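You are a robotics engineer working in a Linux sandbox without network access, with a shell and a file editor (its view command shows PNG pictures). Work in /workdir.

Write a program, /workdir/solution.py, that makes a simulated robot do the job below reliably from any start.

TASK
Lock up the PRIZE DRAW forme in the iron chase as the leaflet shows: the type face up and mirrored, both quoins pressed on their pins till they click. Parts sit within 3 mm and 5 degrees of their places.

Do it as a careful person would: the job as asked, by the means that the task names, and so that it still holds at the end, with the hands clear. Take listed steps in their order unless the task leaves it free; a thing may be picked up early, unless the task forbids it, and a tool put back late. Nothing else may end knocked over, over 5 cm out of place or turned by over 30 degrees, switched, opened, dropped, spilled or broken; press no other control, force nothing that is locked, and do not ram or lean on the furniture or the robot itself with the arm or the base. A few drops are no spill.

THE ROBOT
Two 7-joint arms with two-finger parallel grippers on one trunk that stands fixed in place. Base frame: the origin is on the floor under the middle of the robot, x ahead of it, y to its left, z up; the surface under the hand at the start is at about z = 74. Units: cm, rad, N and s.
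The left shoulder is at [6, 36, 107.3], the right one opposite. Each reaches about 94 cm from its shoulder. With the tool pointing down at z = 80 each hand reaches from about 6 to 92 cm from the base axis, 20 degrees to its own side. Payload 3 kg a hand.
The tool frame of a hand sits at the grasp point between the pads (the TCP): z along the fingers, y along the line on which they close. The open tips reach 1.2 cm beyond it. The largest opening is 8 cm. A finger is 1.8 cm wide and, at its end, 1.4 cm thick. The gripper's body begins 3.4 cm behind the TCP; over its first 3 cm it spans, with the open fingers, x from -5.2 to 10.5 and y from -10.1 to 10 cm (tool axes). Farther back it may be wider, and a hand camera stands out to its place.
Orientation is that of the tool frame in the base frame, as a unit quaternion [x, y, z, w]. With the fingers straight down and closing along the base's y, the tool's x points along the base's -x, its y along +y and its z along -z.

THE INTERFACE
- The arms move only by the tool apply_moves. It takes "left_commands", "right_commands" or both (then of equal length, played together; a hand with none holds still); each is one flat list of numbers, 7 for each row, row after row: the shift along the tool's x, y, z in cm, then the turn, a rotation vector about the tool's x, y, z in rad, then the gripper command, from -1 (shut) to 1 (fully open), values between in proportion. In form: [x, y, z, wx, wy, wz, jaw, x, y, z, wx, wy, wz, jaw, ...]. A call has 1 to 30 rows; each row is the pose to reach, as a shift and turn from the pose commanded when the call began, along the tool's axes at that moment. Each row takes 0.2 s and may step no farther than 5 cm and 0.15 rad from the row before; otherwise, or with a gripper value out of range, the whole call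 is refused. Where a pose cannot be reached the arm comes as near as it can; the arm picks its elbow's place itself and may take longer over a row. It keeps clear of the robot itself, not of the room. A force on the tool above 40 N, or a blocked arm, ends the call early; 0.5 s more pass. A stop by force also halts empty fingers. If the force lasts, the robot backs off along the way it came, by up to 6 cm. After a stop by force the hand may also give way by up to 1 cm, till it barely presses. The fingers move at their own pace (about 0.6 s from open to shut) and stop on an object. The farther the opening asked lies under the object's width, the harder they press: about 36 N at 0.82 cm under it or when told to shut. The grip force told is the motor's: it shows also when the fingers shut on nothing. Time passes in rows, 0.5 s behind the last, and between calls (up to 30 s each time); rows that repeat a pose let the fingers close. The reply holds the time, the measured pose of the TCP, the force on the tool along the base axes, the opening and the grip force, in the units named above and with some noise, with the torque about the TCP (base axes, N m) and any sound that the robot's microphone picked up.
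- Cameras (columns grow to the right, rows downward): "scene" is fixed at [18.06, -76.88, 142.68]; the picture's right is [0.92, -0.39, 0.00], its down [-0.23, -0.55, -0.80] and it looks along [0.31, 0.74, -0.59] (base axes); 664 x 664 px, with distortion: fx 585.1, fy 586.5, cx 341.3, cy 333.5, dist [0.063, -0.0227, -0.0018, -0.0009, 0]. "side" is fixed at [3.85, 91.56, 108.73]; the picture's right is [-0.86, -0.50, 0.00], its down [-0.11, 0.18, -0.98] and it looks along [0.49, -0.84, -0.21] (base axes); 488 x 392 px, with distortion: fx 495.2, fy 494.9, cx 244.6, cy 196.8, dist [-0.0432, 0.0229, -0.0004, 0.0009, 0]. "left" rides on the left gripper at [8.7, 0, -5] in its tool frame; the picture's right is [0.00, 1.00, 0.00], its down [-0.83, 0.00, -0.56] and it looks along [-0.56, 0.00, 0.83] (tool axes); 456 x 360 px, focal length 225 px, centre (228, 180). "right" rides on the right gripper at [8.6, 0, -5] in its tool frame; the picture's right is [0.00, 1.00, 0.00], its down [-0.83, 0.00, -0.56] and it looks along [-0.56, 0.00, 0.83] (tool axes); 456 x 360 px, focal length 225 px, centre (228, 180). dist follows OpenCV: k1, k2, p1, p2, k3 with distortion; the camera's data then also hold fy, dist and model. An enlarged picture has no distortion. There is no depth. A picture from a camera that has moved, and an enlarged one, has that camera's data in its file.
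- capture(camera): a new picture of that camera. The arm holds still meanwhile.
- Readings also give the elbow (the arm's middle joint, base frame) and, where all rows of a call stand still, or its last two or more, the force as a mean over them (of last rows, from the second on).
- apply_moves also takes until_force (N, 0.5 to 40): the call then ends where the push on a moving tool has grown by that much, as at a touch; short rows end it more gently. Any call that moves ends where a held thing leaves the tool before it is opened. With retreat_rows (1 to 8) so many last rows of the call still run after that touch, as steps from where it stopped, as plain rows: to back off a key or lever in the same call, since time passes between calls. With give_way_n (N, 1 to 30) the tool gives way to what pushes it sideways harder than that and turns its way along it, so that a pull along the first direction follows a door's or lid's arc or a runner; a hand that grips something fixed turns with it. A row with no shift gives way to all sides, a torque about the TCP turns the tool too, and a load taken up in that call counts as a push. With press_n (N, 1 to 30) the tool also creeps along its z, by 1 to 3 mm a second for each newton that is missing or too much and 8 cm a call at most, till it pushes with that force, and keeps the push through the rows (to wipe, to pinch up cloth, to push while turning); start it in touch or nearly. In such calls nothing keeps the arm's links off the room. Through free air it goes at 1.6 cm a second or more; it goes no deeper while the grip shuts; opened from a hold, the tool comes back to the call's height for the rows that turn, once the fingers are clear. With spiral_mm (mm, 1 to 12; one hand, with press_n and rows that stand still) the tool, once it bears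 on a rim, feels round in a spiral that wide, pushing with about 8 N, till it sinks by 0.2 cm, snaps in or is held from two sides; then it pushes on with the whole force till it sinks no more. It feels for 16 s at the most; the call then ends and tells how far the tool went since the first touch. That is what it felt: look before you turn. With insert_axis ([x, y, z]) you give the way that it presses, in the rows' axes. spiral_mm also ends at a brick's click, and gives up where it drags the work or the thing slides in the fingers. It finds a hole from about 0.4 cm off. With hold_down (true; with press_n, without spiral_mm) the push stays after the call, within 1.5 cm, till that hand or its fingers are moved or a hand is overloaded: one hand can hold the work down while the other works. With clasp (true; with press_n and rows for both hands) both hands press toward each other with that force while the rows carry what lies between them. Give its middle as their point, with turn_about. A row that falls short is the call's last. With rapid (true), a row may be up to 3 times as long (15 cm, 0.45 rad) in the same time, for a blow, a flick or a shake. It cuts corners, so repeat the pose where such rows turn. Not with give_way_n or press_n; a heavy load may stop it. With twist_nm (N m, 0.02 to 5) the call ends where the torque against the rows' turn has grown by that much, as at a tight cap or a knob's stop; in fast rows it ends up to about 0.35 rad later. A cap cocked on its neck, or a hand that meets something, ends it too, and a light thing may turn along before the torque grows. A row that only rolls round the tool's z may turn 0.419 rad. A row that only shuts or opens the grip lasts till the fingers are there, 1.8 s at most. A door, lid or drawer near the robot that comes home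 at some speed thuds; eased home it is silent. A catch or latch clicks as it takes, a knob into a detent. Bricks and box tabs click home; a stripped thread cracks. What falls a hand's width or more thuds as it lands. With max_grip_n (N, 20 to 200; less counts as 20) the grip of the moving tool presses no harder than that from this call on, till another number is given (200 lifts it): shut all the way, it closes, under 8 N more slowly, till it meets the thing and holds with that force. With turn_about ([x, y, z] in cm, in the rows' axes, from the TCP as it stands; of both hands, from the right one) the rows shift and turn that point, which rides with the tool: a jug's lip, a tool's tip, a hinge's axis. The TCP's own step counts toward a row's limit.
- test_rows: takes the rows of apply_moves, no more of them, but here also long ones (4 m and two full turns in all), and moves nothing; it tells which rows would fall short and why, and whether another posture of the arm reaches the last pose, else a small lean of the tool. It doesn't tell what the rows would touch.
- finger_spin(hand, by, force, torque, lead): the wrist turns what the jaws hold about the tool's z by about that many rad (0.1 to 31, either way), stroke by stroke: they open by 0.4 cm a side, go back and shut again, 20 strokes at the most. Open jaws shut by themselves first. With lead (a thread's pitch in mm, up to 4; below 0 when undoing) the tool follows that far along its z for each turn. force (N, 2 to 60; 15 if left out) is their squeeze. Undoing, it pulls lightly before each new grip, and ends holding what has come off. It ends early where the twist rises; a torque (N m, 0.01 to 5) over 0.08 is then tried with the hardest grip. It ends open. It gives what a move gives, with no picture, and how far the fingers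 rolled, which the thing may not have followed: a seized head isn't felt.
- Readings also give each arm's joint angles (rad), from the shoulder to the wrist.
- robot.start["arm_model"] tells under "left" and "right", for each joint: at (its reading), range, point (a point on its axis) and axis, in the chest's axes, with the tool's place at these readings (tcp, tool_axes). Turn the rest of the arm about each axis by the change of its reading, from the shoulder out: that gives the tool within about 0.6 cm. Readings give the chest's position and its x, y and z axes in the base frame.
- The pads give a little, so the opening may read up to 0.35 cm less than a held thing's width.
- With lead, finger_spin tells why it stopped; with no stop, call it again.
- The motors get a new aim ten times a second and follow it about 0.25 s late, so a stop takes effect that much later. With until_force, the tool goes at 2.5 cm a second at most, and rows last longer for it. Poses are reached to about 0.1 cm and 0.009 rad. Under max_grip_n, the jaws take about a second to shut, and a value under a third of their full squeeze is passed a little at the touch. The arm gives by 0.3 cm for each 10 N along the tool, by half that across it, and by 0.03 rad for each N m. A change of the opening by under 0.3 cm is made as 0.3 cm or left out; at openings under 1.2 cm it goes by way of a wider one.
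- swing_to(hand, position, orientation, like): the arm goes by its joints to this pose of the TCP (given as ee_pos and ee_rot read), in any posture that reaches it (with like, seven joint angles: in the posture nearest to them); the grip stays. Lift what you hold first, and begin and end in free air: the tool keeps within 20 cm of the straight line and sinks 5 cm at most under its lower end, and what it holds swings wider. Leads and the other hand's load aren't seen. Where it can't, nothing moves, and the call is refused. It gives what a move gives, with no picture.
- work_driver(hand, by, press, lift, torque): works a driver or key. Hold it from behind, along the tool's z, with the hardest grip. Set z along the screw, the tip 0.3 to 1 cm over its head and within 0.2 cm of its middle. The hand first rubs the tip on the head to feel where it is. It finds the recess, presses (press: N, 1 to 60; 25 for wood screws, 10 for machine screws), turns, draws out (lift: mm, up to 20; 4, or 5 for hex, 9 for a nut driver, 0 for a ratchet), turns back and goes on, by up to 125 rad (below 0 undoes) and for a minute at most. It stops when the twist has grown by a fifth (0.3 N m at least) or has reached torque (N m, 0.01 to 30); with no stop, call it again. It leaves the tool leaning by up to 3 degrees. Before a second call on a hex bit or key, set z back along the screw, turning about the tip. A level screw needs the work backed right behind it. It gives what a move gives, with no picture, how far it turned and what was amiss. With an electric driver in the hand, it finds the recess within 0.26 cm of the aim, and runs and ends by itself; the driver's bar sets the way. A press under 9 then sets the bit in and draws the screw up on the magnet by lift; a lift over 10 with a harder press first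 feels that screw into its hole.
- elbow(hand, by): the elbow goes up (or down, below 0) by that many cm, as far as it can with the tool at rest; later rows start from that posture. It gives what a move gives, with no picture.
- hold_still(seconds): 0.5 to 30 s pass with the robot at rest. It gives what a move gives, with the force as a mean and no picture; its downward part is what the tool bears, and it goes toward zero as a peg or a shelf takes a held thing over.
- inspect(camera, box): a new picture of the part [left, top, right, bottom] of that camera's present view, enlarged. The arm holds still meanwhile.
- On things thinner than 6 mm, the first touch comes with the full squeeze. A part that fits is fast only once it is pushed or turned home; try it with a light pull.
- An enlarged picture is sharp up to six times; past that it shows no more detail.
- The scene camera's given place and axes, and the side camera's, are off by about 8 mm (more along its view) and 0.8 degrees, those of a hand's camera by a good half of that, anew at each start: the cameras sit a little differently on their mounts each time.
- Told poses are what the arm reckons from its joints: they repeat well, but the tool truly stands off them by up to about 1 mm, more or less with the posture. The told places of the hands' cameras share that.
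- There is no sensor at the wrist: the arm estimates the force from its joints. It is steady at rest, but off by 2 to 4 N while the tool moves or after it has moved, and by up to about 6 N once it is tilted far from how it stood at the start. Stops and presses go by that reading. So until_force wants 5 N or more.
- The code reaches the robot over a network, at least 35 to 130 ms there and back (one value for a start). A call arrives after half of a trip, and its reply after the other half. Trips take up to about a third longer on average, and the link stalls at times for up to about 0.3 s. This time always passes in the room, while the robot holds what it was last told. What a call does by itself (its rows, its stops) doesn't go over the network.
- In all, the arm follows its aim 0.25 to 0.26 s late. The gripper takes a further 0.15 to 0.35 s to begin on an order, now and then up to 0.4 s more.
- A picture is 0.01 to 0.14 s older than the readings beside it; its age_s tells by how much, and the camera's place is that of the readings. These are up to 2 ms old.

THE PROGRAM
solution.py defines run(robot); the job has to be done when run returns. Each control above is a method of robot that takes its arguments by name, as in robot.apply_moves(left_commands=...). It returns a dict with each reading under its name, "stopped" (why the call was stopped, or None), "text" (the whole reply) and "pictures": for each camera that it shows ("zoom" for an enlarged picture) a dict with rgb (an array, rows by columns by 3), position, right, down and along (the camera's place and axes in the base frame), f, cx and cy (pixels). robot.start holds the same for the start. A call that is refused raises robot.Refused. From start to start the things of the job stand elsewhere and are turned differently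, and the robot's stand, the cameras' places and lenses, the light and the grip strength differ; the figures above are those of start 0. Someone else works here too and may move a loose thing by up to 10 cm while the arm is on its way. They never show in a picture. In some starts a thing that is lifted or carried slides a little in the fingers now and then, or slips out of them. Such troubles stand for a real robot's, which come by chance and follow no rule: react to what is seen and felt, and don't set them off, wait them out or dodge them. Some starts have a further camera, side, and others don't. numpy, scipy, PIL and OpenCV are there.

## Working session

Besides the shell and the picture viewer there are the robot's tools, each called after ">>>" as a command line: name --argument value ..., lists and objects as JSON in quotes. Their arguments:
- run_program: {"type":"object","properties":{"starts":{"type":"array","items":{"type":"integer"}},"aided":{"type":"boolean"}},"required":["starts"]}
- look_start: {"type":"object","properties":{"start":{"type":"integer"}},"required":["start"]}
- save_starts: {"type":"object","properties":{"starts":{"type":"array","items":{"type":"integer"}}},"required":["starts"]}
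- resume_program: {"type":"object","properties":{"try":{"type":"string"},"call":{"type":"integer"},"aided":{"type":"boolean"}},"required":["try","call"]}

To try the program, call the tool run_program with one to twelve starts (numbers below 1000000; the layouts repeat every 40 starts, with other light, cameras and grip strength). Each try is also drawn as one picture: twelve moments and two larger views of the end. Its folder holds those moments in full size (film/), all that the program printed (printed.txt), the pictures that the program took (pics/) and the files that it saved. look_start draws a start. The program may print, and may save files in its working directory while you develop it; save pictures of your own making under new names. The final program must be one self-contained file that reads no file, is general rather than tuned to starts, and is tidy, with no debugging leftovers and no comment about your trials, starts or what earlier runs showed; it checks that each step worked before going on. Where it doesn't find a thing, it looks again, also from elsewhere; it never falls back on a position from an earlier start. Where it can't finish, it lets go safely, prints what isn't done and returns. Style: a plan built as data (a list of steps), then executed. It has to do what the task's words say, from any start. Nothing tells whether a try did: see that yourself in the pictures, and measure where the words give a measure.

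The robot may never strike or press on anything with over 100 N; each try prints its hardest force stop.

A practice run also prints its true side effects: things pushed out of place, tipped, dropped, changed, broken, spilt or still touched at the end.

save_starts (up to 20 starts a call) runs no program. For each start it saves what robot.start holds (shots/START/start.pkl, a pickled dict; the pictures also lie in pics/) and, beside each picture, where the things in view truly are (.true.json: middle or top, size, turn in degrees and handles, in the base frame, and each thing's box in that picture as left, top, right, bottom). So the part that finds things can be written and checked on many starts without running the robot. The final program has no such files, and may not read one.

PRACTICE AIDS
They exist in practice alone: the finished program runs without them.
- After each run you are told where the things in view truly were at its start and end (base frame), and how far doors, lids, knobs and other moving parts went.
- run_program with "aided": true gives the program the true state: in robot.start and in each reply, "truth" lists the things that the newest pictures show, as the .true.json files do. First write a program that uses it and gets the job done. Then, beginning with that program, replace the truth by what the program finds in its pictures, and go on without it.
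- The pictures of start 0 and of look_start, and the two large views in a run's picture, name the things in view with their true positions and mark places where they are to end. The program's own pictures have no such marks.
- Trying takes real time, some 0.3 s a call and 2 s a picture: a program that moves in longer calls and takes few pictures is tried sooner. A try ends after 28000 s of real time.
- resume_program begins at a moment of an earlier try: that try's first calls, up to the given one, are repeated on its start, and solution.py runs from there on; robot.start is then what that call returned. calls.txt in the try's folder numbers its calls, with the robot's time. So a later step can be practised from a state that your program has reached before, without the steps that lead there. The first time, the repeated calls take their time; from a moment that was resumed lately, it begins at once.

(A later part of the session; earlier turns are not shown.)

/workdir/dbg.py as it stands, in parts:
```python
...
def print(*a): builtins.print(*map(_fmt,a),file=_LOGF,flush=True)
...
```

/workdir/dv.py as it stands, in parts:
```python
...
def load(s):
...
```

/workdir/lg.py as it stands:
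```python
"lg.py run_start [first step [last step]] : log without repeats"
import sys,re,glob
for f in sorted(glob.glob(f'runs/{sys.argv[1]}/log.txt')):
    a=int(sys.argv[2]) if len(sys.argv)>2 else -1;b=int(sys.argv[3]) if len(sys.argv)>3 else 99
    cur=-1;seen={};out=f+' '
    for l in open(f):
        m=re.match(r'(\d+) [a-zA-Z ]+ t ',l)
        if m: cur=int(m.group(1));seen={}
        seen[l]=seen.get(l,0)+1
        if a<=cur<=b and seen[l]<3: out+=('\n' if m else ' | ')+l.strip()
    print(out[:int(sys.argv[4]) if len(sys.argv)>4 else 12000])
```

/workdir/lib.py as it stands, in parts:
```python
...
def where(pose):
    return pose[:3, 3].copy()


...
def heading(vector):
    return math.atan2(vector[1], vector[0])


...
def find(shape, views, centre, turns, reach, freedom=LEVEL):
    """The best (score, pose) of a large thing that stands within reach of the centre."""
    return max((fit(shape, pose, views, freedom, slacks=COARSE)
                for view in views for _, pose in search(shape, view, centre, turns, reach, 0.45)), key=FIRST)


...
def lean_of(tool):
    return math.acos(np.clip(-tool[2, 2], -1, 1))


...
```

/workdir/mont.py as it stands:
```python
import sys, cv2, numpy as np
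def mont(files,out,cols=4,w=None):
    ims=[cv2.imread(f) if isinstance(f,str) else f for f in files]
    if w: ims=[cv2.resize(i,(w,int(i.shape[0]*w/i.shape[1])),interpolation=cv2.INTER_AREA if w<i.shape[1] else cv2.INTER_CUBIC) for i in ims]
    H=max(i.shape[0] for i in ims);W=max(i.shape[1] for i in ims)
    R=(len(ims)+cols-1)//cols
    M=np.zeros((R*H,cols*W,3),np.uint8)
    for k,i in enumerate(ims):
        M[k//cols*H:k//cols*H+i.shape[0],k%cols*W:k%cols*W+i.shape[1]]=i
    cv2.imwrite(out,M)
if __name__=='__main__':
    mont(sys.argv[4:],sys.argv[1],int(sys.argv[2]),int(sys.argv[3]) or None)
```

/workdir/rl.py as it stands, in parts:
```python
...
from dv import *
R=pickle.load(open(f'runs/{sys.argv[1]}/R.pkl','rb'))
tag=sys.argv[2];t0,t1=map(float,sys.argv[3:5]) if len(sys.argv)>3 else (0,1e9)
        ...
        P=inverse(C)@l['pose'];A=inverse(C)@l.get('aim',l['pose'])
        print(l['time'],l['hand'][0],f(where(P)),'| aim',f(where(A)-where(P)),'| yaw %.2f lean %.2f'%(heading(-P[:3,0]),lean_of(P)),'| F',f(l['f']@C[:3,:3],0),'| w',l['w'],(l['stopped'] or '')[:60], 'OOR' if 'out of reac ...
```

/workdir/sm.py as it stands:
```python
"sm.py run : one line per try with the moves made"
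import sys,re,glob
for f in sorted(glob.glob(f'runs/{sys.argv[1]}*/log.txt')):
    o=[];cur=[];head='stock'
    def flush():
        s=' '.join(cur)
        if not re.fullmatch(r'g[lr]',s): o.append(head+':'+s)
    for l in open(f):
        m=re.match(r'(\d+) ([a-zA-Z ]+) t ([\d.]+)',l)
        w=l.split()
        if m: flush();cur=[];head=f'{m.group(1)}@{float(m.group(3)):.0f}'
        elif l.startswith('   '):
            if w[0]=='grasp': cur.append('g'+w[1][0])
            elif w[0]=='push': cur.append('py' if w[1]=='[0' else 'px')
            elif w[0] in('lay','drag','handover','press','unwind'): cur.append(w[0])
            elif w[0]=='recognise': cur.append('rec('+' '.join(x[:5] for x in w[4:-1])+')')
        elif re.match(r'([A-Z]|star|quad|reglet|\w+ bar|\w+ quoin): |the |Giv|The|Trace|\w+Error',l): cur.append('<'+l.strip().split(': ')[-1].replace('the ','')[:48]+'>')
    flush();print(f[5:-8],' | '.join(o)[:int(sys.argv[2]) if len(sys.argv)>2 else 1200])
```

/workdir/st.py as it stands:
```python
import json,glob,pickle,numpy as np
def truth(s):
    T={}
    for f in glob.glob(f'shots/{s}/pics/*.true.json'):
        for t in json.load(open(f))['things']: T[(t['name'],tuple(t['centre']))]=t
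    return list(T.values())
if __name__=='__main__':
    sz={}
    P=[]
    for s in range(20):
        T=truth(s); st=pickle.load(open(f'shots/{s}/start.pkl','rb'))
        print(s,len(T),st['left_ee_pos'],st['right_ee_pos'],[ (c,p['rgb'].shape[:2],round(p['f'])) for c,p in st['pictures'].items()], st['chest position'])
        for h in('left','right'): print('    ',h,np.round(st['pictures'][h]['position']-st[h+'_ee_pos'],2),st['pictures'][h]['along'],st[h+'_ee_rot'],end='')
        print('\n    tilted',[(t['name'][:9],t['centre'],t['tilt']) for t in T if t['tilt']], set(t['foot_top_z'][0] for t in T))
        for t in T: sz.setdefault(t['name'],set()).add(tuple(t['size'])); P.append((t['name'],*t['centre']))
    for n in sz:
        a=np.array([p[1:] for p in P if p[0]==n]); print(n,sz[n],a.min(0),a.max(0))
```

>>> run_program --starts '[20,21,22,23,24]'

```text
start 20: the program ran to its end; ended at 853 s after 454 calls; force stops 0; side effects: none; picture: runs/020_start20/film.png
truly, at the start (base frame, cm): letter p block middle [73.7, 33.5, 76.4], turned 107.0 degrees; letter r block middle [49.7, 24.5, 76.4], turned -90.0 degrees; letter i block middle [59.4, 25.7, 76.4], turned -27.0 degrees; letter z block middle [60.5, 41.9, 76.4], turned -60.0 degrees; letter e block middle [44.5, 32.8, 76.0], turned -25.0 degrees; star ornament middle [66.3, 27.9, 76.4], turned 150.0 degrees; letter d block middle [57.5, 31.5, 76.4], turned -90.0 degrees; letter r block middle [72.2, 42.2, 76.4], turned -87.0 degrees; letter a block middle [47.9, 40.4, 76.4], turned -85.0 degrees; letter w block middle [66.4, 35.5, 76.4], turned -85.0 degrees; metal quad middle [74.0, 6.1, 76.0], turned -131.0 degrees; long furniture bar middle [63.2, -15.5, 76.0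], turned 0.0 degrees; long furniture bar middle [63.2, -20.3, 76.0], turned 0.0 degrees; thin reglet middle [65.7, -24.9, 76.0], turned 0.0 degrees; short furniture bar middle [63.7, -34.5, 76.0], turned 99.0 degrees; short furniture bar middle [47.6, -32.7, 76.0], turned 34.0 degrees
truly, at the end (base frame, cm): letter p block middle [64.3, -2.3, 76.8], turned -90.0 degrees; letter r block middle [57.9, 1.3, 76.8], turned -90.0 degrees; letter i block middle [64.3, 3.4, 76.8], turned 90.0 degrees; letter z block middle [64.2, 5.8, 76.8], turned -90.0 degrees; letter e block middle [64.2, 8.6, 76.8], turned -90.0 degrees; star ornament middle [64.2, 11.9, 76.8], turned -90.0 degrees; letter d block middle [57.9, -2.1, 76.8], turned -90.0 degrees; letter r block middle [64.3, 0.9, 76.8], turned -90.0 degrees; letter a block middle [57.9, 4.8, 76.8], turned -90.0 degrees; letter w block middle [57.9, 9.1, 76.8], turned -90.0 degrees; metal quad middle [57.9, 12.8, 76.4], turned 90.0 degrees; long furniture bar middle [67.6, 4.1, 76.4], turned 90.0 degrees; long furniture bar middle [54.5, 4.0, 76.4], turned 90.0 degrees; thin reglet middle [61.1, 5.0, 76.4], turned 90.0 degrees; short furniture bar middle [61.1, -4.9, 76.4], turned 90.0 degrees; short furniture bar middle [61.0, 15.0, 76.4], turned 90.0 degrees
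done 18

start 21: the program ran to its end; ended at 896 s after 478 calls; force stops 1, the hardest at 40 N; side effects: none; picture: runs/020_start21/film.png
truly, at the start (base frame, cm): letter p block middle [63.1, 31.5, 76.4], turned -90.0 degrees; letter r block middle [58.6, 42.7, 76.4], turned -82.0 degrees; letter i block middle [55.3, 23.9, 76.4], turned -123.0 degrees; letter z block middle [54.6, 31.6, 76.4], turned -40.0 degrees; letter e block middle [48.1, 39.9, 76.4], turned 104.0 degrees; star ornament middle [36.8, 31.9, 76.4], turned -56.0 degrees; letter d block middle [38.3, 41.2, 76.4], turned 130.0 degrees; letter r block middle [66.0, 37.8, 76.4], turned -104.0 degrees; letter a block middle [40.2, 22.2, 76.4], turned 110.0 degrees; letter w block middle [64.3, 14.9, 76.4], turned -107.0 degrees; metal quad middle [34.9, 13.4, 75.7], turned 118.0 degrees; long furniture bar middle [53.2, -15.5, 76.0], turned 0.0 degrees; long furniture bar middle [53.2, -20.3, 76.0], turned 0.0 degrees; thin reglet middle [61.4, -23.8, 76.0], turned -179.0 degrees; short furniture bar middle [62.7, -33.0, 76.0], turned 96.0 degrees; short furniture bar middle [38.4, -25.5, 76.0], turned -80.0 degrees
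truly, at the end (base frame, cm): letter p block middle [54.2, -2.3, 76.8], turned -90.0 degrees; letter r block middle [54.2, 0.9, 76.8], turned -90.0 degrees; letter i block middle [54.2, 3.5, 76.8], turned 90.0 degrees; letter z block middle [54.2, 5.8, 76.8], turned -90.0 degrees; letter e block middle [54.2, 8.6, 76.8], turned -90.0 degrees; star ornament middle [54.2, 12.0, 76.8], turned -90.0 degrees; letter d block middle [47.8, -2.1, 76.8], turned -90.0 degrees; letter r block middle [47.8, 1.3, 76.8], turned -90.0 degrees; letter a block middle [47.8, 4.8, 76.8], turned -90.0 degrees; letter w block middle [47.8, 9.2, 76.8], turned -90.0 degrees; metal quad middle [47.8, 12.8, 76.4], turned -90.0 degrees; long furniture bar middle [57.6, 4.1, 76.4], turned -90.0 degrees; long furniture bar middle [44.5, 4.1, 76.4], turned 90.0 degrees; thin reglet middle [51.0, 5.1, 76.4], turned 90.0 degrees; short furniture bar middle [51.0, 15.0, 76.4], turned 90.0 degrees; short furniture bar middle [51.0, -4.9, 76.4], turned -90.0 degrees
done 18

start 22: the program ran to its end; ended at 932 s after 492 calls; force stops 0; side effects: none; picture: runs/020_start22/film.png
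truly, at the start (base frame, cm): letter p block middle [67.6, 36.6, 76.1], turned -41.0 degrees; letter r block middle [37.5, 25.2, 76.4], turned -155.0 degrees; letter i block middle [47.6, 21.1, 76.4], turned -87.0 degrees; letter z block middle [50.5, 39.8, 76.4], turned 178.0 degrees; letter e block middle [36.0, 39.8, 76.4], turned -58.0 degrees; star ornament middle [63.3, 26.2, 76.4], turned 160.0 degrees; letter d block middle [55.3, 23.8, 76.4], turned -127.0 degrees; letter r block middle [60.0, 42.0, 76.4], turned -35.0 degrees; letter a block middle [43.9, 38.2, 76.4], turned 125.0 degrees; letter w block middle [55.3, 31.5, 76.4], turned -90.0 degrees; metal quad middle [65.5, 18.3, 76.0], turned -74.0 degrees; long furniture bar middle [45.7, -23.8, 76.0], turned 2.0 degrees; long furniture bar middle [53.2, -20.3, 76.0], turned 0.0 degrees; thin reglet middle [37.2, -7.7, 76.0], turned -88.0 degrees; short furniture bar middle [58.5, -32.5, 76.0], turned -101.0 degrees; short furniture bar middle [38.4, -34.8, 76.0], turned 56.0 degrees
truly, at the end (base frame, cm): letter p block middle [54.2, -2.3, 76.8], turned -90.0 degrees; letter r block middle [54.2, 0.9, 76.8], turned -90.0 degrees; letter i block middle [54.2, 3.5, 76.8], turned 90.0 degrees; letter z block middle [54.2, 5.8, 76.8], turned -90.0 degrees; letter e block middle [54.2, 8.6, 76.8], turned -90.0 degrees; star ornament middle [54.2, 12.0, 76.8], turned -90.0 degrees; letter d block middle [47.8, -2.1, 76.8], turned -90.0 degrees; letter r block middle [47.9, 1.3, 76.8], turned -90.0 degrees; letter a block middle [47.9, 4.8, 76.8], turned -90.0 degrees; letter w block middle [47.9, 9.2, 76.8], turned -90.0 degrees; metal quad middle [47.9, 12.8, 76.4], turned 90.0 degrees; long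 furniture bar middle [57.6, 4.2, 76.4], turned -90.0 degrees; long furniture bar middle [44.5, 4.1, 76.4], turned -90.0 degrees; thin reglet middle [51.0, 5.1, 76.4], turned -90.0 degrees; short furniture bar middle [51.0, 15.0, 76.4], turned -90.0 degrees; short furniture bar middle [51.0, -4.9, 76.4], turned -90.0 degrees
done 18

start 23: the program ran to its end; ended at 1024 s after 558 calls; force stops 0; side effects: none; picture: runs/020_start23/film.png
truly, at the start (base frame, cm): letter p block middle [67.6, 32.6, 76.1], turned -96.0 degrees; letter r block middle [36.0, 8.0, 76.4], turned -52.0 degrees; letter i block middle [64.3, 17.7, 76.4], turned -82.0 degrees; letter z block middle [53.4, 41.9, 76.4], turned 179.0 degrees; letter e block middle [40.6, 25.3, 76.4], turned -101.0 degrees; star ornament middle [55.3, 24.5, 76.4], turned -90.0 degrees; letter d block middle [47.6, 39.6, 76.4], turned -92.0 degrees; letter r block middle [59.4, 38.9, 76.4], turned 20.0 degrees; letter a block middle [45.0, 33.3, 76.4], turned 152.0 degrees; letter w block middle [55.3, 31.5, 76.4], turned -90.0 degrees; metal quad middle [67.6, 40.2, 75.7], turned 45.0 degrees; long furniture bar middle [53.2, -15.5, 76.0], turned 0.0 degrees; long furniture bar middle [45.9, -19.9, 76.0], turned -178.0 degrees; thin reglet middle [55.7, -24.9, 76.0], turned 0.0 degrees; short furniture bar middle [59.2, -30.0, 76.0], turned -90.0 degrees; short furniture bar middle [39.1, -29.2, 76.0], turned -14.0 degrees
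truly, at the end (base frame, cm): letter p block middle [54.2, -2.3, 76.8], turned -90.0 degrees; letter r block middle [47.8, 1.3, 76.8], turned -90.0 degrees; letter i block middle [54.2, 3.4, 76.8], turned 90.0 degrees; letter z block middle [54.2, 5.8, 76.8], turned -90.0 degrees; letter e block middle [54.2, 8.6, 76.8], turned -90.0 degrees; star ornament middle [54.2, 11.9, 76.8], turned -90.0 degrees; letter d block middle [47.8, -2.1, 76.8], turned -90.0 degrees; letter r block middle [54.2, 0.9, 76.8], turned -90.0 degrees; letter a block middle [47.8, 4.8, 76.8], turned -90.0 degrees; letter w block middle [47.8, 9.1, 76.8], turned -90.0 degrees; metal quad middle [47.8, 12.8, 76.4], turned 90.0 degrees; long furniture bar middle [44.5, 4.0, 76.4], turned 90.0 degrees; long furniture bar middle [57.6, 4.1, 76.4], turned -90.0 degrees; thin reglet middle [51.0, 5.0, 76.4], turned 90.0 degrees; short furniture bar middle [51.0, 15.0, 76.4], turned -90.0 degrees; short furniture bar middle [51.0, -4.9, 76.4], turned 90.0 degrees
done 18

start 24: the program ran to its end; ended at 963 s after 522 calls; force stops 0; side effects: none; picture: runs/020_start24/film.png
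truly, at the start (base frame, cm): letter p block middle [75.9, 32.2, 76.4], turned 64.0 degrees; letter r block middle [44.7, 24.0, 76.1], turned 105.0 degrees; letter i block middle [74.0, 13.7, 76.4], turned 40.0 degrees; letter z block middle [64.0, 45.7, 75.4], turned -97.0 degrees; letter e block middle [51.1, 38.4, 76.4], turned -174.0 degrees; star ornament middle [45.9, 15.1, 76.4], turned -118.0 degrees; letter d block middle [44.4, 41.2, 75.8], turned -179.0 degrees; letter r block middle [57.8, 39.0, 76.4], turned 154.0 degrees; letter a block middle [73.1, 41.0, 76.4], turned 146.0 degrees; letter w block middle [63.6, 24.9, 76.4], turned 101.0 degrees; metal quad middle [54.3, 24.8, 76.0], turned -139.0 degrees; long furniture bar middle [54.9, -13.7, 76.0], turned -3.0 degrees; long furniture bar middle [63.2, -20.3, 76.0], turned 0.0 degrees; thin reglet middle [71.4, -24.7, 76.0], turned -175.0 degrees; short furniture bar middle [76.2, -32.6, 76.0], turned -134.0 degrees; short furniture bar middle [54.4, -25.8, 76.0], turned 70.0 degrees
truly, at the end (base frame, cm): letter p block middle [64.1, -2.3, 76.8], turned -90.0 degrees; letter r block middle [57.8, 1.3, 76.8], turned -90.0 degrees; letter i block middle [64.1, 3.4, 76.8], turned -90.0 degrees; letter z block middle [64.1, 5.8, 76.8], turned -90.0 degrees; letter e block middle [64.1, 8.6, 76.8], turned -90.0 degrees; star ornament middle [64.1, 11.9, 76.8], turned -90.0 degrees; letter d block middle [48.0, 29.7, 76.4], turned 0.0 degrees; letter r block middle [64.1, 0.9, 76.8], turned -90.0 degrees; letter a block middle [57.8, 4.8, 76.8], turned -90.0 degrees; letter w block middle [57.8, 9.1, 76.8], turned -90.0 degrees; metal quad middle [57.8, 12.8, 76.4], turned -90.0 degrees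; long furniture bar middle [67.5, 4.1, 76.4], turned 90.0 degrees; long furniture bar middle [58.4, -17.0, 76.0], turned 0.0 degrees; thin reglet middle [61.0, 5.0, 76.4], turned -90.0 degrees; short furniture bar middle [61.0, 15.0, 76.4], turned -90.0 degrees; short furniture bar middle [54.4, -25.8, 76.0], turned 70.0 degrees
done 13
```

```bash
cd /workdir; python sm.py 020 1800
```

```text
020_start20 stock:rec(long quoin 0.847 True) | 0@124:gr py | 1@170:gr px | 3@251:gl py | 5@317:gl px | 7@385:gl px | 8@428:gr py | 9@469:gl px | 11@540:gl px | 12@581:gl px | 13@623:gl px | 14@664:gr drag | 16@743:gl press | 17@792:gl press <The forme is locked up.>
020_start21 stock: | 0@72:gr py | 1@144:gr px | 3@223:gl px | 4@268:gl px py | 5@310:gl px | 8@403:gr py | 9@445:gr <force on tool passed its limit at 40 N (readings> px | 11@526:gr px | 12@575:gl px | 13@615:gl px | 14@660:gl py <short bar cannot be taken as it seems to lie> rec(short bar 0.909 True) | 16@787:gr press | 17@828:gl press <The forme is locked up.>
020_start22 stock:rec(P 0.873 True) | 0@120:gr <long bar is not square between fingers> rec(long bar 0.914 True) unwind gl py | 1@211:gr px | 4@336:gl px | 5@381:gr px | 8@485:gr py | 9@529:gl px | 11@598:gl px | 12@645:gl px | 13@681:gl px | 14@721:gr py | 15@766:gr py <fingers came down on something> py | 16@825:gl press | 17@876:gr press <The forme is locked up.>
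020_start23 stock:rec(P 0.814 True) rec(quad 0.305 True) rec(R 0.192 True) rec(R 0.152 True) rec(quad 0.266 True) rec(R 0.136 True) rec(quad 0.231 True) rec(regle 0.22 True) | 0@208:gr py | 1@258:gr px | 4@358:gl py | 5@406:gl px | 6@448:gl py | 7@485:gl px py | 8@534:gr py | 9@575:gl px | 11@644:gl px | 12@689:gr px | 13@755:gl <D is not square between fingers> rec(D 0.865 True) gl px | 14@826:gl drag | 15@864:gr py | 16@913:gl press | 17@960:gr press <The forme is locked up.>
020_start24 stock:rec(Z 0.804 False) | 0@126:gr <long bar or something next to it was in way> rec(long bar 0.948 True) unwind gr py | 1@243:gr px | 4@343:gl lay gl | 5@408:gl px | 6@457:gl px | 7@508:gl px | 8@551:gr py | 9@594:gl <held thing left tool; commanded pose is now meas> rec(quad 0.869 True) gl px | 11@699:gl px | 12@746:gr px | 13@798:gl <a pose was out of reach> <a pose was out of reach> <a pose was out of reach> lay <a pose was out of reach> lay <a pose was out of reach> lay <a pose was out of reach> lay <a pose was out of reach> lay <a pose was out of reach> lay <a pose was out of reach> lay <a pose was out of reach> lay <a pose was out of reach> lay <a pose was out of reach> lay <a pose was out of reach> lay <a pose was out of reach> lay <a pose was out of reach> lay <a pose was out of reach> lay <a pose was out of reach> lay <a pose was out of reach> lay <a pose was out of reach> lay <a pose was out of reach> lay <a pose was out of reach> lay <a pose was out of reach> lay <a pose was out of reach> lay <a pose was out of reach> lay <a pose was out of reach> lay <a pose was out of reach> lay <a pose was out of reach> lay <a pose was out of reach> lay <a pose was out of reach> lay <a pose was out of reach> lay <a pose was out of reach> lay <a pose was out of reach> lay <a pose was out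 of reach> lay <a pose was out of reach> lay <a pose was out of reach> lay <a pose was out of reach> lay <a pose was out of reach> lay <a pose was out of reach> lay <a pose was out of reach> <D does not go into its place.> lay
```

```bash
cd /workdir && cat > ml.py <<'E'
"ml.py run_start tag n : the first n moves of a step"
from dv import *
R=pickle.load(open(f'runs/{sys.argv[1]}/R.pkl','rb'))
L=[l for l in R['log'] if l['tag']==sys.argv[2]]
for l in L[int(sys.argv[3]):int(sys.argv[4])]:
    g=l.get('goal');t=l['text'];i=t.find('out of reach')
    print(l['hand'][0],round(l['time']),where(l['pose']).round(1),'yaw %.2f lean %.2f'%(heading(-l['pose'][:3,0]),lean_of(l['pose'])),l['q'].round(1),l['f'].round(0) if abs(l['f']).max()>6 else '',
      *((['goal',where(g).round(1),'%.2f'%heading(-g[:3,0]),(l['stopped'] or '')[:40],t[i:i+130] if i>0 else '']) if g is not None and (i>0 or l['stopped']) else []))
E
python lg.py 020_start24 13 13 400; python ml.py 020_start24 13 0 10; python lg.py 020_start21 9 9 700; python ml.py 020_start21 9 0 9; python lg.py 020_start21 14 14 900
```

```text
runs/020_start24/log.txt 
13 D t 798.0 pic 103 | grasp left [0 0 1.16] lean 0.44 open 5.2 | hover 0.92 [0.14 0.02 -0.14] 0.474 | rival 0.761 | width -0.08 | D: a pose was out of reach | D: a pose was out of reach | lay left [49.22 31.07 76.53] 0 0 | lay left [49.22 31.07 76.53] 0 0 | Giving up: the D does not go into its place. | Not in place: D, short bar, long bar, long quoin, short quoin.
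r 811 [ 42.  -48.  107.2] yaw 0.80 lean 0.00 [-0.2 -0.5 -0.1  2.6 -0.1  1.1 -1.1] 
l 816 [41.3 41.3 82.5] yaw 1.59 lean 0.45 [ 0.5  0.1 -0.5  2.7  2.6  0.1 -0.9] 
l 820 [43.8 41.1 76.9] yaw 1.58 lean 0.49 [ 0.5  0.4 -0.5  2.6  2.7  0.3 -1. ] 
l 822 [43.8 41.1 76.9] yaw 1.58 lean 0.49 [ 0.5  0.4 -0.5  2.6  2.7  0.3 -1. ] 
l 823 [43.9 41.2 81.1] yaw 1.58 lean 0.49 [ 0.5  0.2 -0.5  2.6  2.6  0.2 -1. ] 
l 829 [50.7 18.5 84.1] yaw -0.80 lean 0.25 [-0.1  0.6  0.7  2.1  2.1 -0.6 -2.6] 
l 830 [52.1 13.4 84. ] yaw -1.32 lean 0.20 [ 0.4  0.6  0.2  1.8  2.8 -0.6 -3.6]  goal [57.6 -4.2 81.7] -3.14  out of reach, approached as far as the arm can: row 5 (row 5: joint 6, 7 at its end (1 is at the shoulder); short by 1.0 cm and 0.
l 831 [52.1 13.4 84. ] yaw -1.32 lean 0.20 [ 0.4  0.6  0.2  1.8  2.8 -0.6 -3.6] 
l 832 [52.1 13.4 84. ] yaw -1.32 lean 0.20 [ 0.4  0.6  0.2  1.8  2.8 -0.6 -3.6] 
l 833 [52.1 13.  83.8] yaw -1.38 lean 0.21 [ 0.4  0.6  0.2  1.8  2.8 -0.6 -3.7]  goal [57.6 -4.2 81.7] -3.14  out of reach, approached as far as the arm can: row 1 (row 1: joint 6, 7 at its end (1 is at the shoulder); short by 0.7 cm and 0.
runs/020_start21/log.txt 
9 quad t 445.0 pic 70 | grasp right [0 0 0.79] lean 0.37 open 3.99 | hover 0.89 [0.02 -0.03 -0.26] 0.364 | rival 0.282 | width -0.06 | in hand 0.36 0.36 [0.01 0 -0.01] [0.01] | chase 0.91 [-0.01 0.02 0] 0.0011 | landing [1.8 0.16 0.18] | quad: stopped in row 1 (right hand): the force on the tool passed its limit at 40 N (the readings are from after the stop); the commanded pose is now the measured one | chase 0.71 [0 0.01 0] -0.0009 | seen 0.87 0 | lag [0.06 1.83] | push [-1 0 0] right 0 [-4.04 -2.18 1.6] -1.6 | chase 0.71 [0.01 -0.01 0] 0.0006 | seen 0.83 0 | lag [0.03 0.06]
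r 457 [32.3 13.3 82.2] yaw -2.58 lean 0.36 [ 1.5  0.5 -0.4  2.3 -0.5  0.3 -2. ] 
r 460 [34.5 13.5 76.4] yaw -2.59 lean 0.34 [ 1.4  0.6 -0.3  2.2 -0.5  0.2 -2.1] 
r 462 [34.5 13.4 76.4] yaw -2.59 lean 0.34 [ 1.4  0.6 -0.3  2.2 -0.5  0.2 -2.1] 
r 463 [34.5 13.4 80.6] yaw -2.59 lean 0.34 [ 1.4  0.5 -0.3  2.2 -0.5  0.3 -2.1] 
r 465 [47.6 10.7 81. ] yaw -3.14 lean 0.00 [ 0.9  0.6 -0.   1.9  0.   0.6 -2.3] 
r 470 [47.6 10.7 80.8] yaw 1.87 lean 0.01 [ 1.1  0.6 -0.3  1.9  0.3  0.6 -1.2] 
r 475 [47.6 10.8 80.7] yaw 0.64 lean 0.01 [ 1.3  0.7 -0.5  1.9  0.5  0.7 -0.1] 
r 479 [47.6 10.7 77.3] yaw 0.01 lean 0.01 [ 1.4  0.8 -0.6  1.9  0.7  0.7  0.4] 
r 481 [47.9 11.1 77.3] yaw 0.01 lean 0.01 [ 1.4  0.8 -0.6  1.8  0.7  0.7  0.4]  goal [48.1 11.1 77.4] 0.00 stopped in row 4 (right hand): the force 
runs/020_start21/log.txt 
14 short bar t 660.1 pic 89 | grasp left [0 5.26 0.79] lean 0 open 3.81 | hover 0.91 [-0.24 0.03 -0.01] 0 | rival 0.302 | width -0.08 | in hand 0.91 0.91 [0.01 0 0.02] [0] | chase 0.59 [-0.17 -0.16 0] 0.0004 | landing [-0.16 -1.6 0.18] | chase 0.74 [0.03 -0.04 0] -0.0001 | seen 0.76 0 | lag [1.58 0.13] | push [0 1 0] left 0 [8.94 -7.34 1.6] -1.6 | chase 0.74 [-0.03 0.01 0] -0.0006 | seen 0.79 0.16 | short bar: the short bar cannot be taken as it seems to lie | recognise [50.87 -4.8 76.39] short bar 0.909 True 5.59e-07 | lag [0.06 0.16]
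```

```bash
cd /workdir && wc -l src/* && cat src/p4_hand*
```

```text
   357 src/p1_model.py
   304 src/p2_vision.py
   265 src/p3_bench.py
   189 src/p4_hand.py
   165 src/p5_look.py
   385 src/p6_plan.py
   368 src/p7_work.py
  2033 total


# ---------------------------------------------------------------- the hands

class Setback(Exception):
    """A move or a check did not turn out as planned."""


DOWN = turn(PI * Y)
WIDE_OPEN, FINGER_WIDTH, FINGER_THICKNESS, PAD_GIVE = 8.0, 1.8, 1.38, 0.055
TIP, WRIST = 1.2, -20.7  # along the tool's z
UPPER_ARM, FOREARM = 32.7, 39.3
BODY_POINTS = np.vstack([carry(box.pose, skin(box.half, step)) for step, box in (
    (1.0, block(np.eye(4), (-2.1, -10.2, -3.4), (2.1, 10.2, -6.5))),
    (1.6, block(np.eye(4), (-3.1, -10.3, -6.5), (3.1, 10.3, -10.0))),
    (1.2, block(np.eye(4), (-5.2, -1.9, -3.9), (-2.7, 1.9, -8.0))),
    (1.2, block(np.eye(4), (6.7, -1.4, -3.3), (10.7, 1.4, -7.2))),
    (4.0, block(np.eye(4), (-8.0, -8.0, -10.0), (8.0, 8.0, -28.0))))])


@functools.cache
def finger_points(opening):
    return np.vstack([carry(box.pose, skin(box.half, 0.47)) for box in finger_solids(np.eye(4), opening)])


def clearance(points, boxes):
    return min([box.distance(points).min() for box in boxes], default=np.inf)


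def width_in(grip, shape):
    return 2 * shape.half[np.argmax(abs(grip[1, :3]))]


def pointing(place, yaw, lean=0 * X):
    """The pose of a tool that points down, turned by a yaw and then leaned by a level rotation vector."""
    return shift(place) @ turn(lean) @ turn(yaw * Z) @ DOWN


class Hand:
    """One arm with its gripper and camera. 'aim' is the pose last commanded, 'pose' the one last measured."""

    def __init__(self, robot, name):
        self.robot, self.name = robot, name
        self.side = 1 if name == 'left' else -1
        self.clicks = 0
        self.read(robot.start)
        self.aim, self.jaws = self.pose, WIDE_OPEN
        model, self.lens = robot.start['arm_model'][name], robot.start['pictures'][name]
        self.shoulder = robot.start['chest position'] + np.array(model['point'][1]) @ robot.start['chest axes']
        self.roll_middle, self.roll_play = self.side * np.mean(model['range'][6]), np.ptp(model['range'][6]) / 2
        self.camera = inverse(self.pose) @ camera_pose(self.lens)
        self.mount, self.tint = np.eye(4), None
        self.load = self.grip = None
        self.rest = pointing(self.shoulder + [36, 12 * self.side, 0], -0.8 * self.side)

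    def read(self, reply):
        self.reply = reply
        self.pose = shift(reply[self.name + '_ee_pos'])
        self.pose[:3, :3] = Rotation.from_quat(reply[self.name + '_ee_rot']).as_matrix()
        self.opening, self.joints = reply[self.name + '_width'], reply[self.name + '_joint angles']
        self.clicks += any(sound in str(reply.get('heard')) for sound in ('snap', 'click'))

    def strain(self, pose):
        """0 where the arm reaches the pose with ease, 1 near the end of its reach or of its wrist's range.

        A loaded hand may go a little farther, so that what was planned stays possible if the part sits a bit off.
        """
        shoulder = carry(inverse(pose), self.shoulder) - WRIST * Z
        stretch = math.hypot(shoulder[2], length(shoulder[:2]) - 8.8)
        elbow = 0.55 * shoulder + pose[2, :3] * math.sqrt(max(0.0, 36 ** 2 - (stretch / 2) ** 2))
        roll = abs(wrap(heading(elbow) - self.roll_middle))
        forearm = math.acos(min(1.0, (stretch + (FOREARM ** 2 - UPPER_ARM ** 2) / stretch) / (2 * FOREARM)))
        bend = math.acos(-shoulder[2] / stretch) - forearm
        strain = max((stretch - 63) / 7, (30 - stretch) / 7, (roll - self.roll_play + 0.55) / 0.3,
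                     0.75 * ramp(bend, 0.25, -0.25))
        return strain * (0.88 if self.load else 1.0)

    def course(self, start, end, pace=4.5):
        """The poses of the rows from one pose to another, turning the way round that the wrist allows."""
        ends = []
        for pose in (start, end):
            lean = unit(np.cross(-Z, pose[:3, 2])) * math.acos(min(1.0, -pose[2, 2]))
            middle = heading(where(pose) - self.shoulder) + self.roll_middle
            ends.append(np.r_[where(pose), middle + wrap(heading(-(turn(-lean) @ pose)[:3, 0]) - middle), lean])
        change = ends[1] - ends[0]
        rows = math.ceil(max(length(change[:3]) / pace, length(change[3:]) / min(0.125, pace / 6), 0.1))
        return [pointing(row[:3], row[3], row[4:]) for row in np.linspace(*ends, rows + 1)[1:]]

    def move(self, *goals, pace=4.5, opening=None, pause=0, **options):
        """Go through the goals. Tells whether a touch ended the move."""
        self.jaws = self.jaws if opening is None else min(opening, WIDE_OPEN)
        poses = [pose for start, end in zip((self.aim, *goals), goals) for pose in self.course(start, end, pace)]
        poses += poses[-1:] * pause
        for rows in np.array_split(np.array(poses), math.ceil(len(poses) / 22)):
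            steps = [np.r_[where(step), turn_between(np.eye(4), step), self.jaws / 4 - 1]
                     for step in inverse(self.aim) @ rows]
            lag = where(self.aim) - where(self.pose)
            self.read(self.robot.apply_moves(**{self.name + '_commands': np.round(steps, 5).ravel().tolist()},
                                             **options))
            stopped = self.reply['stopped'] or ''
            if 'as was asked' in stopped:
                self.aim = nearest_on([self.aim, *rows], where(self.pose))
                return True
            if stopped or 'out of reach' in self.reply['text']:
                self.aim = self.pose
                raise Setback(stopped or 'a pose was out of reach')
            self.aim = moved_to(rows[-1], where(self.pose) + lag) if 'press_n' in options else rows[-1]
        return False

    def creep(self, *goals, pace=0.5):
        """Go slowly and stop at a touch. Gives how far short of the last goal that was."""
        self.move(*goals, pace=pace, until_force=8)
        return length(where(goals[-1]) - where(self.aim))

    def descend(self, *goals, pace=0.5):
        """Creep from rest in free air. Touches leave the commanded pose in some doubt; here the readings amend it."""
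        self.aim = between(self.aim, self.pose, 0.5)
        return self.creep(*goals, pace=pace)

    def set_jaws(self, opening):
        self.move(self.aim, opening=opening)

    def shuts_on(self, width):
        """Shut the jaws. Tells whether they met a thing of that width; if not, they open again."""
        before = self.jaws
        self.set_jaws(0)
        print('   width', self.opening - width)  # DEBUG
        if -0.4 < self.opening - width < 0.25:
            return True
        self.set_jaws(before)
        return False

    def hold(self, part, grip):
        """Note what the shut jaws hold. The width between them tells which way round a bar is."""
        shape = part.shape
        rolls = [grip @ turn(k * PI / 2 * (shape.half == shape.half.max())) for k in range(1 + shape.is_bar)]
        self.grip = min(rolls, key=lambda roll: abs(width_in(roll, shape) - PAD_GIVE - self.opening))
        self.load, part.is_gauged = part, shape.is_bar

    def raise_elbow(self):
        """The elbow wanders sideways as the hand goes about; left so, it would wind the shoulder up to a stop."""
        arm = unit(carry(self.pose, WRIST * Z) - self.shoulder)
        hinge = unit(np.cross(arm, self.reply[self.name + '_elbow'] - self.shoulder))
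        if hinge @ unit(np.cross(arm, Z)) < math.cos(0.4):
            with contextlib.suppress(self.robot.Refused):
                self.read(self.robot.elbow(hand=self.name, by=20))

    @property
    def is_parked(self):
        return length(where(self.aim) - where(self.rest)) < 1

    @property
    def is_wound_up(self):
        return abs(self.joints[2]) > 1.5

    def unwind(self):
        """Swing back to the posture of the start. This needs free air all round."""
        self.raise_elbow()
        with contextlib.suppress(self.robot.Refused):
            self.read(self.robot.swing_to(hand=self.name, position=where(self.aim).tolist(),
                                          orientation=Rotation.from_matrix(self.aim[:3, :3]).as_quat().tolist(),
                                          like=list(self.robot.start[self.name + '_joint angles'])))

    def points(self, pose):
        """Points all over the hand and what it holds."""
        load = [carry(self.grip, self.load.shape.skin)] if self.load else []
        return carry(pose, np.vstack([BODY_POINTS, finger_points(round(self.jaws, 1)), *load]))

    def view(self, point=None, span=None):
        """A picture that reaches at least 'span' to all sides of the point, or the camera's whole field."""
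        size = np.array(self.lens['rgb'].shape[1::-1])
        middle, half = size / 2, size / 2
        if point is not None:
            local = carry(inverse(self.pose @ self.camera @ self.mount), point)
            half = half * np.clip(span * length(local) / local[2] ** 2 * self.lens['f'] / half[1], 1 / 6, 1)
            middle = np.clip(local[:2] / local[2] * self.lens['f'] + middle, half, size - half)
        box = np.rint(np.r_[middle - half, middle + half]).astype(int).tolist()
        picture = self.robot.inspect(camera=self.name, box=box)['pictures']['zoom']
        return View(picture, camera_pose(picture) @ inverse(self.camera), self.opening, self.mount, self.tint)


def nearest_on(poses, point):
    """The pose on the line through the poses that is nearest to the point."""
    found = []
    for start, end in zip(poses, poses[1:]):
        way = where(end) - where(start)
        share = np.clip((point - where(start)) @ way / (way @ way + 1e-9), 0, 1)
        found.append(between(start, end, share))
    return min(found, key=lambda pose: length(where(pose) - point))
```

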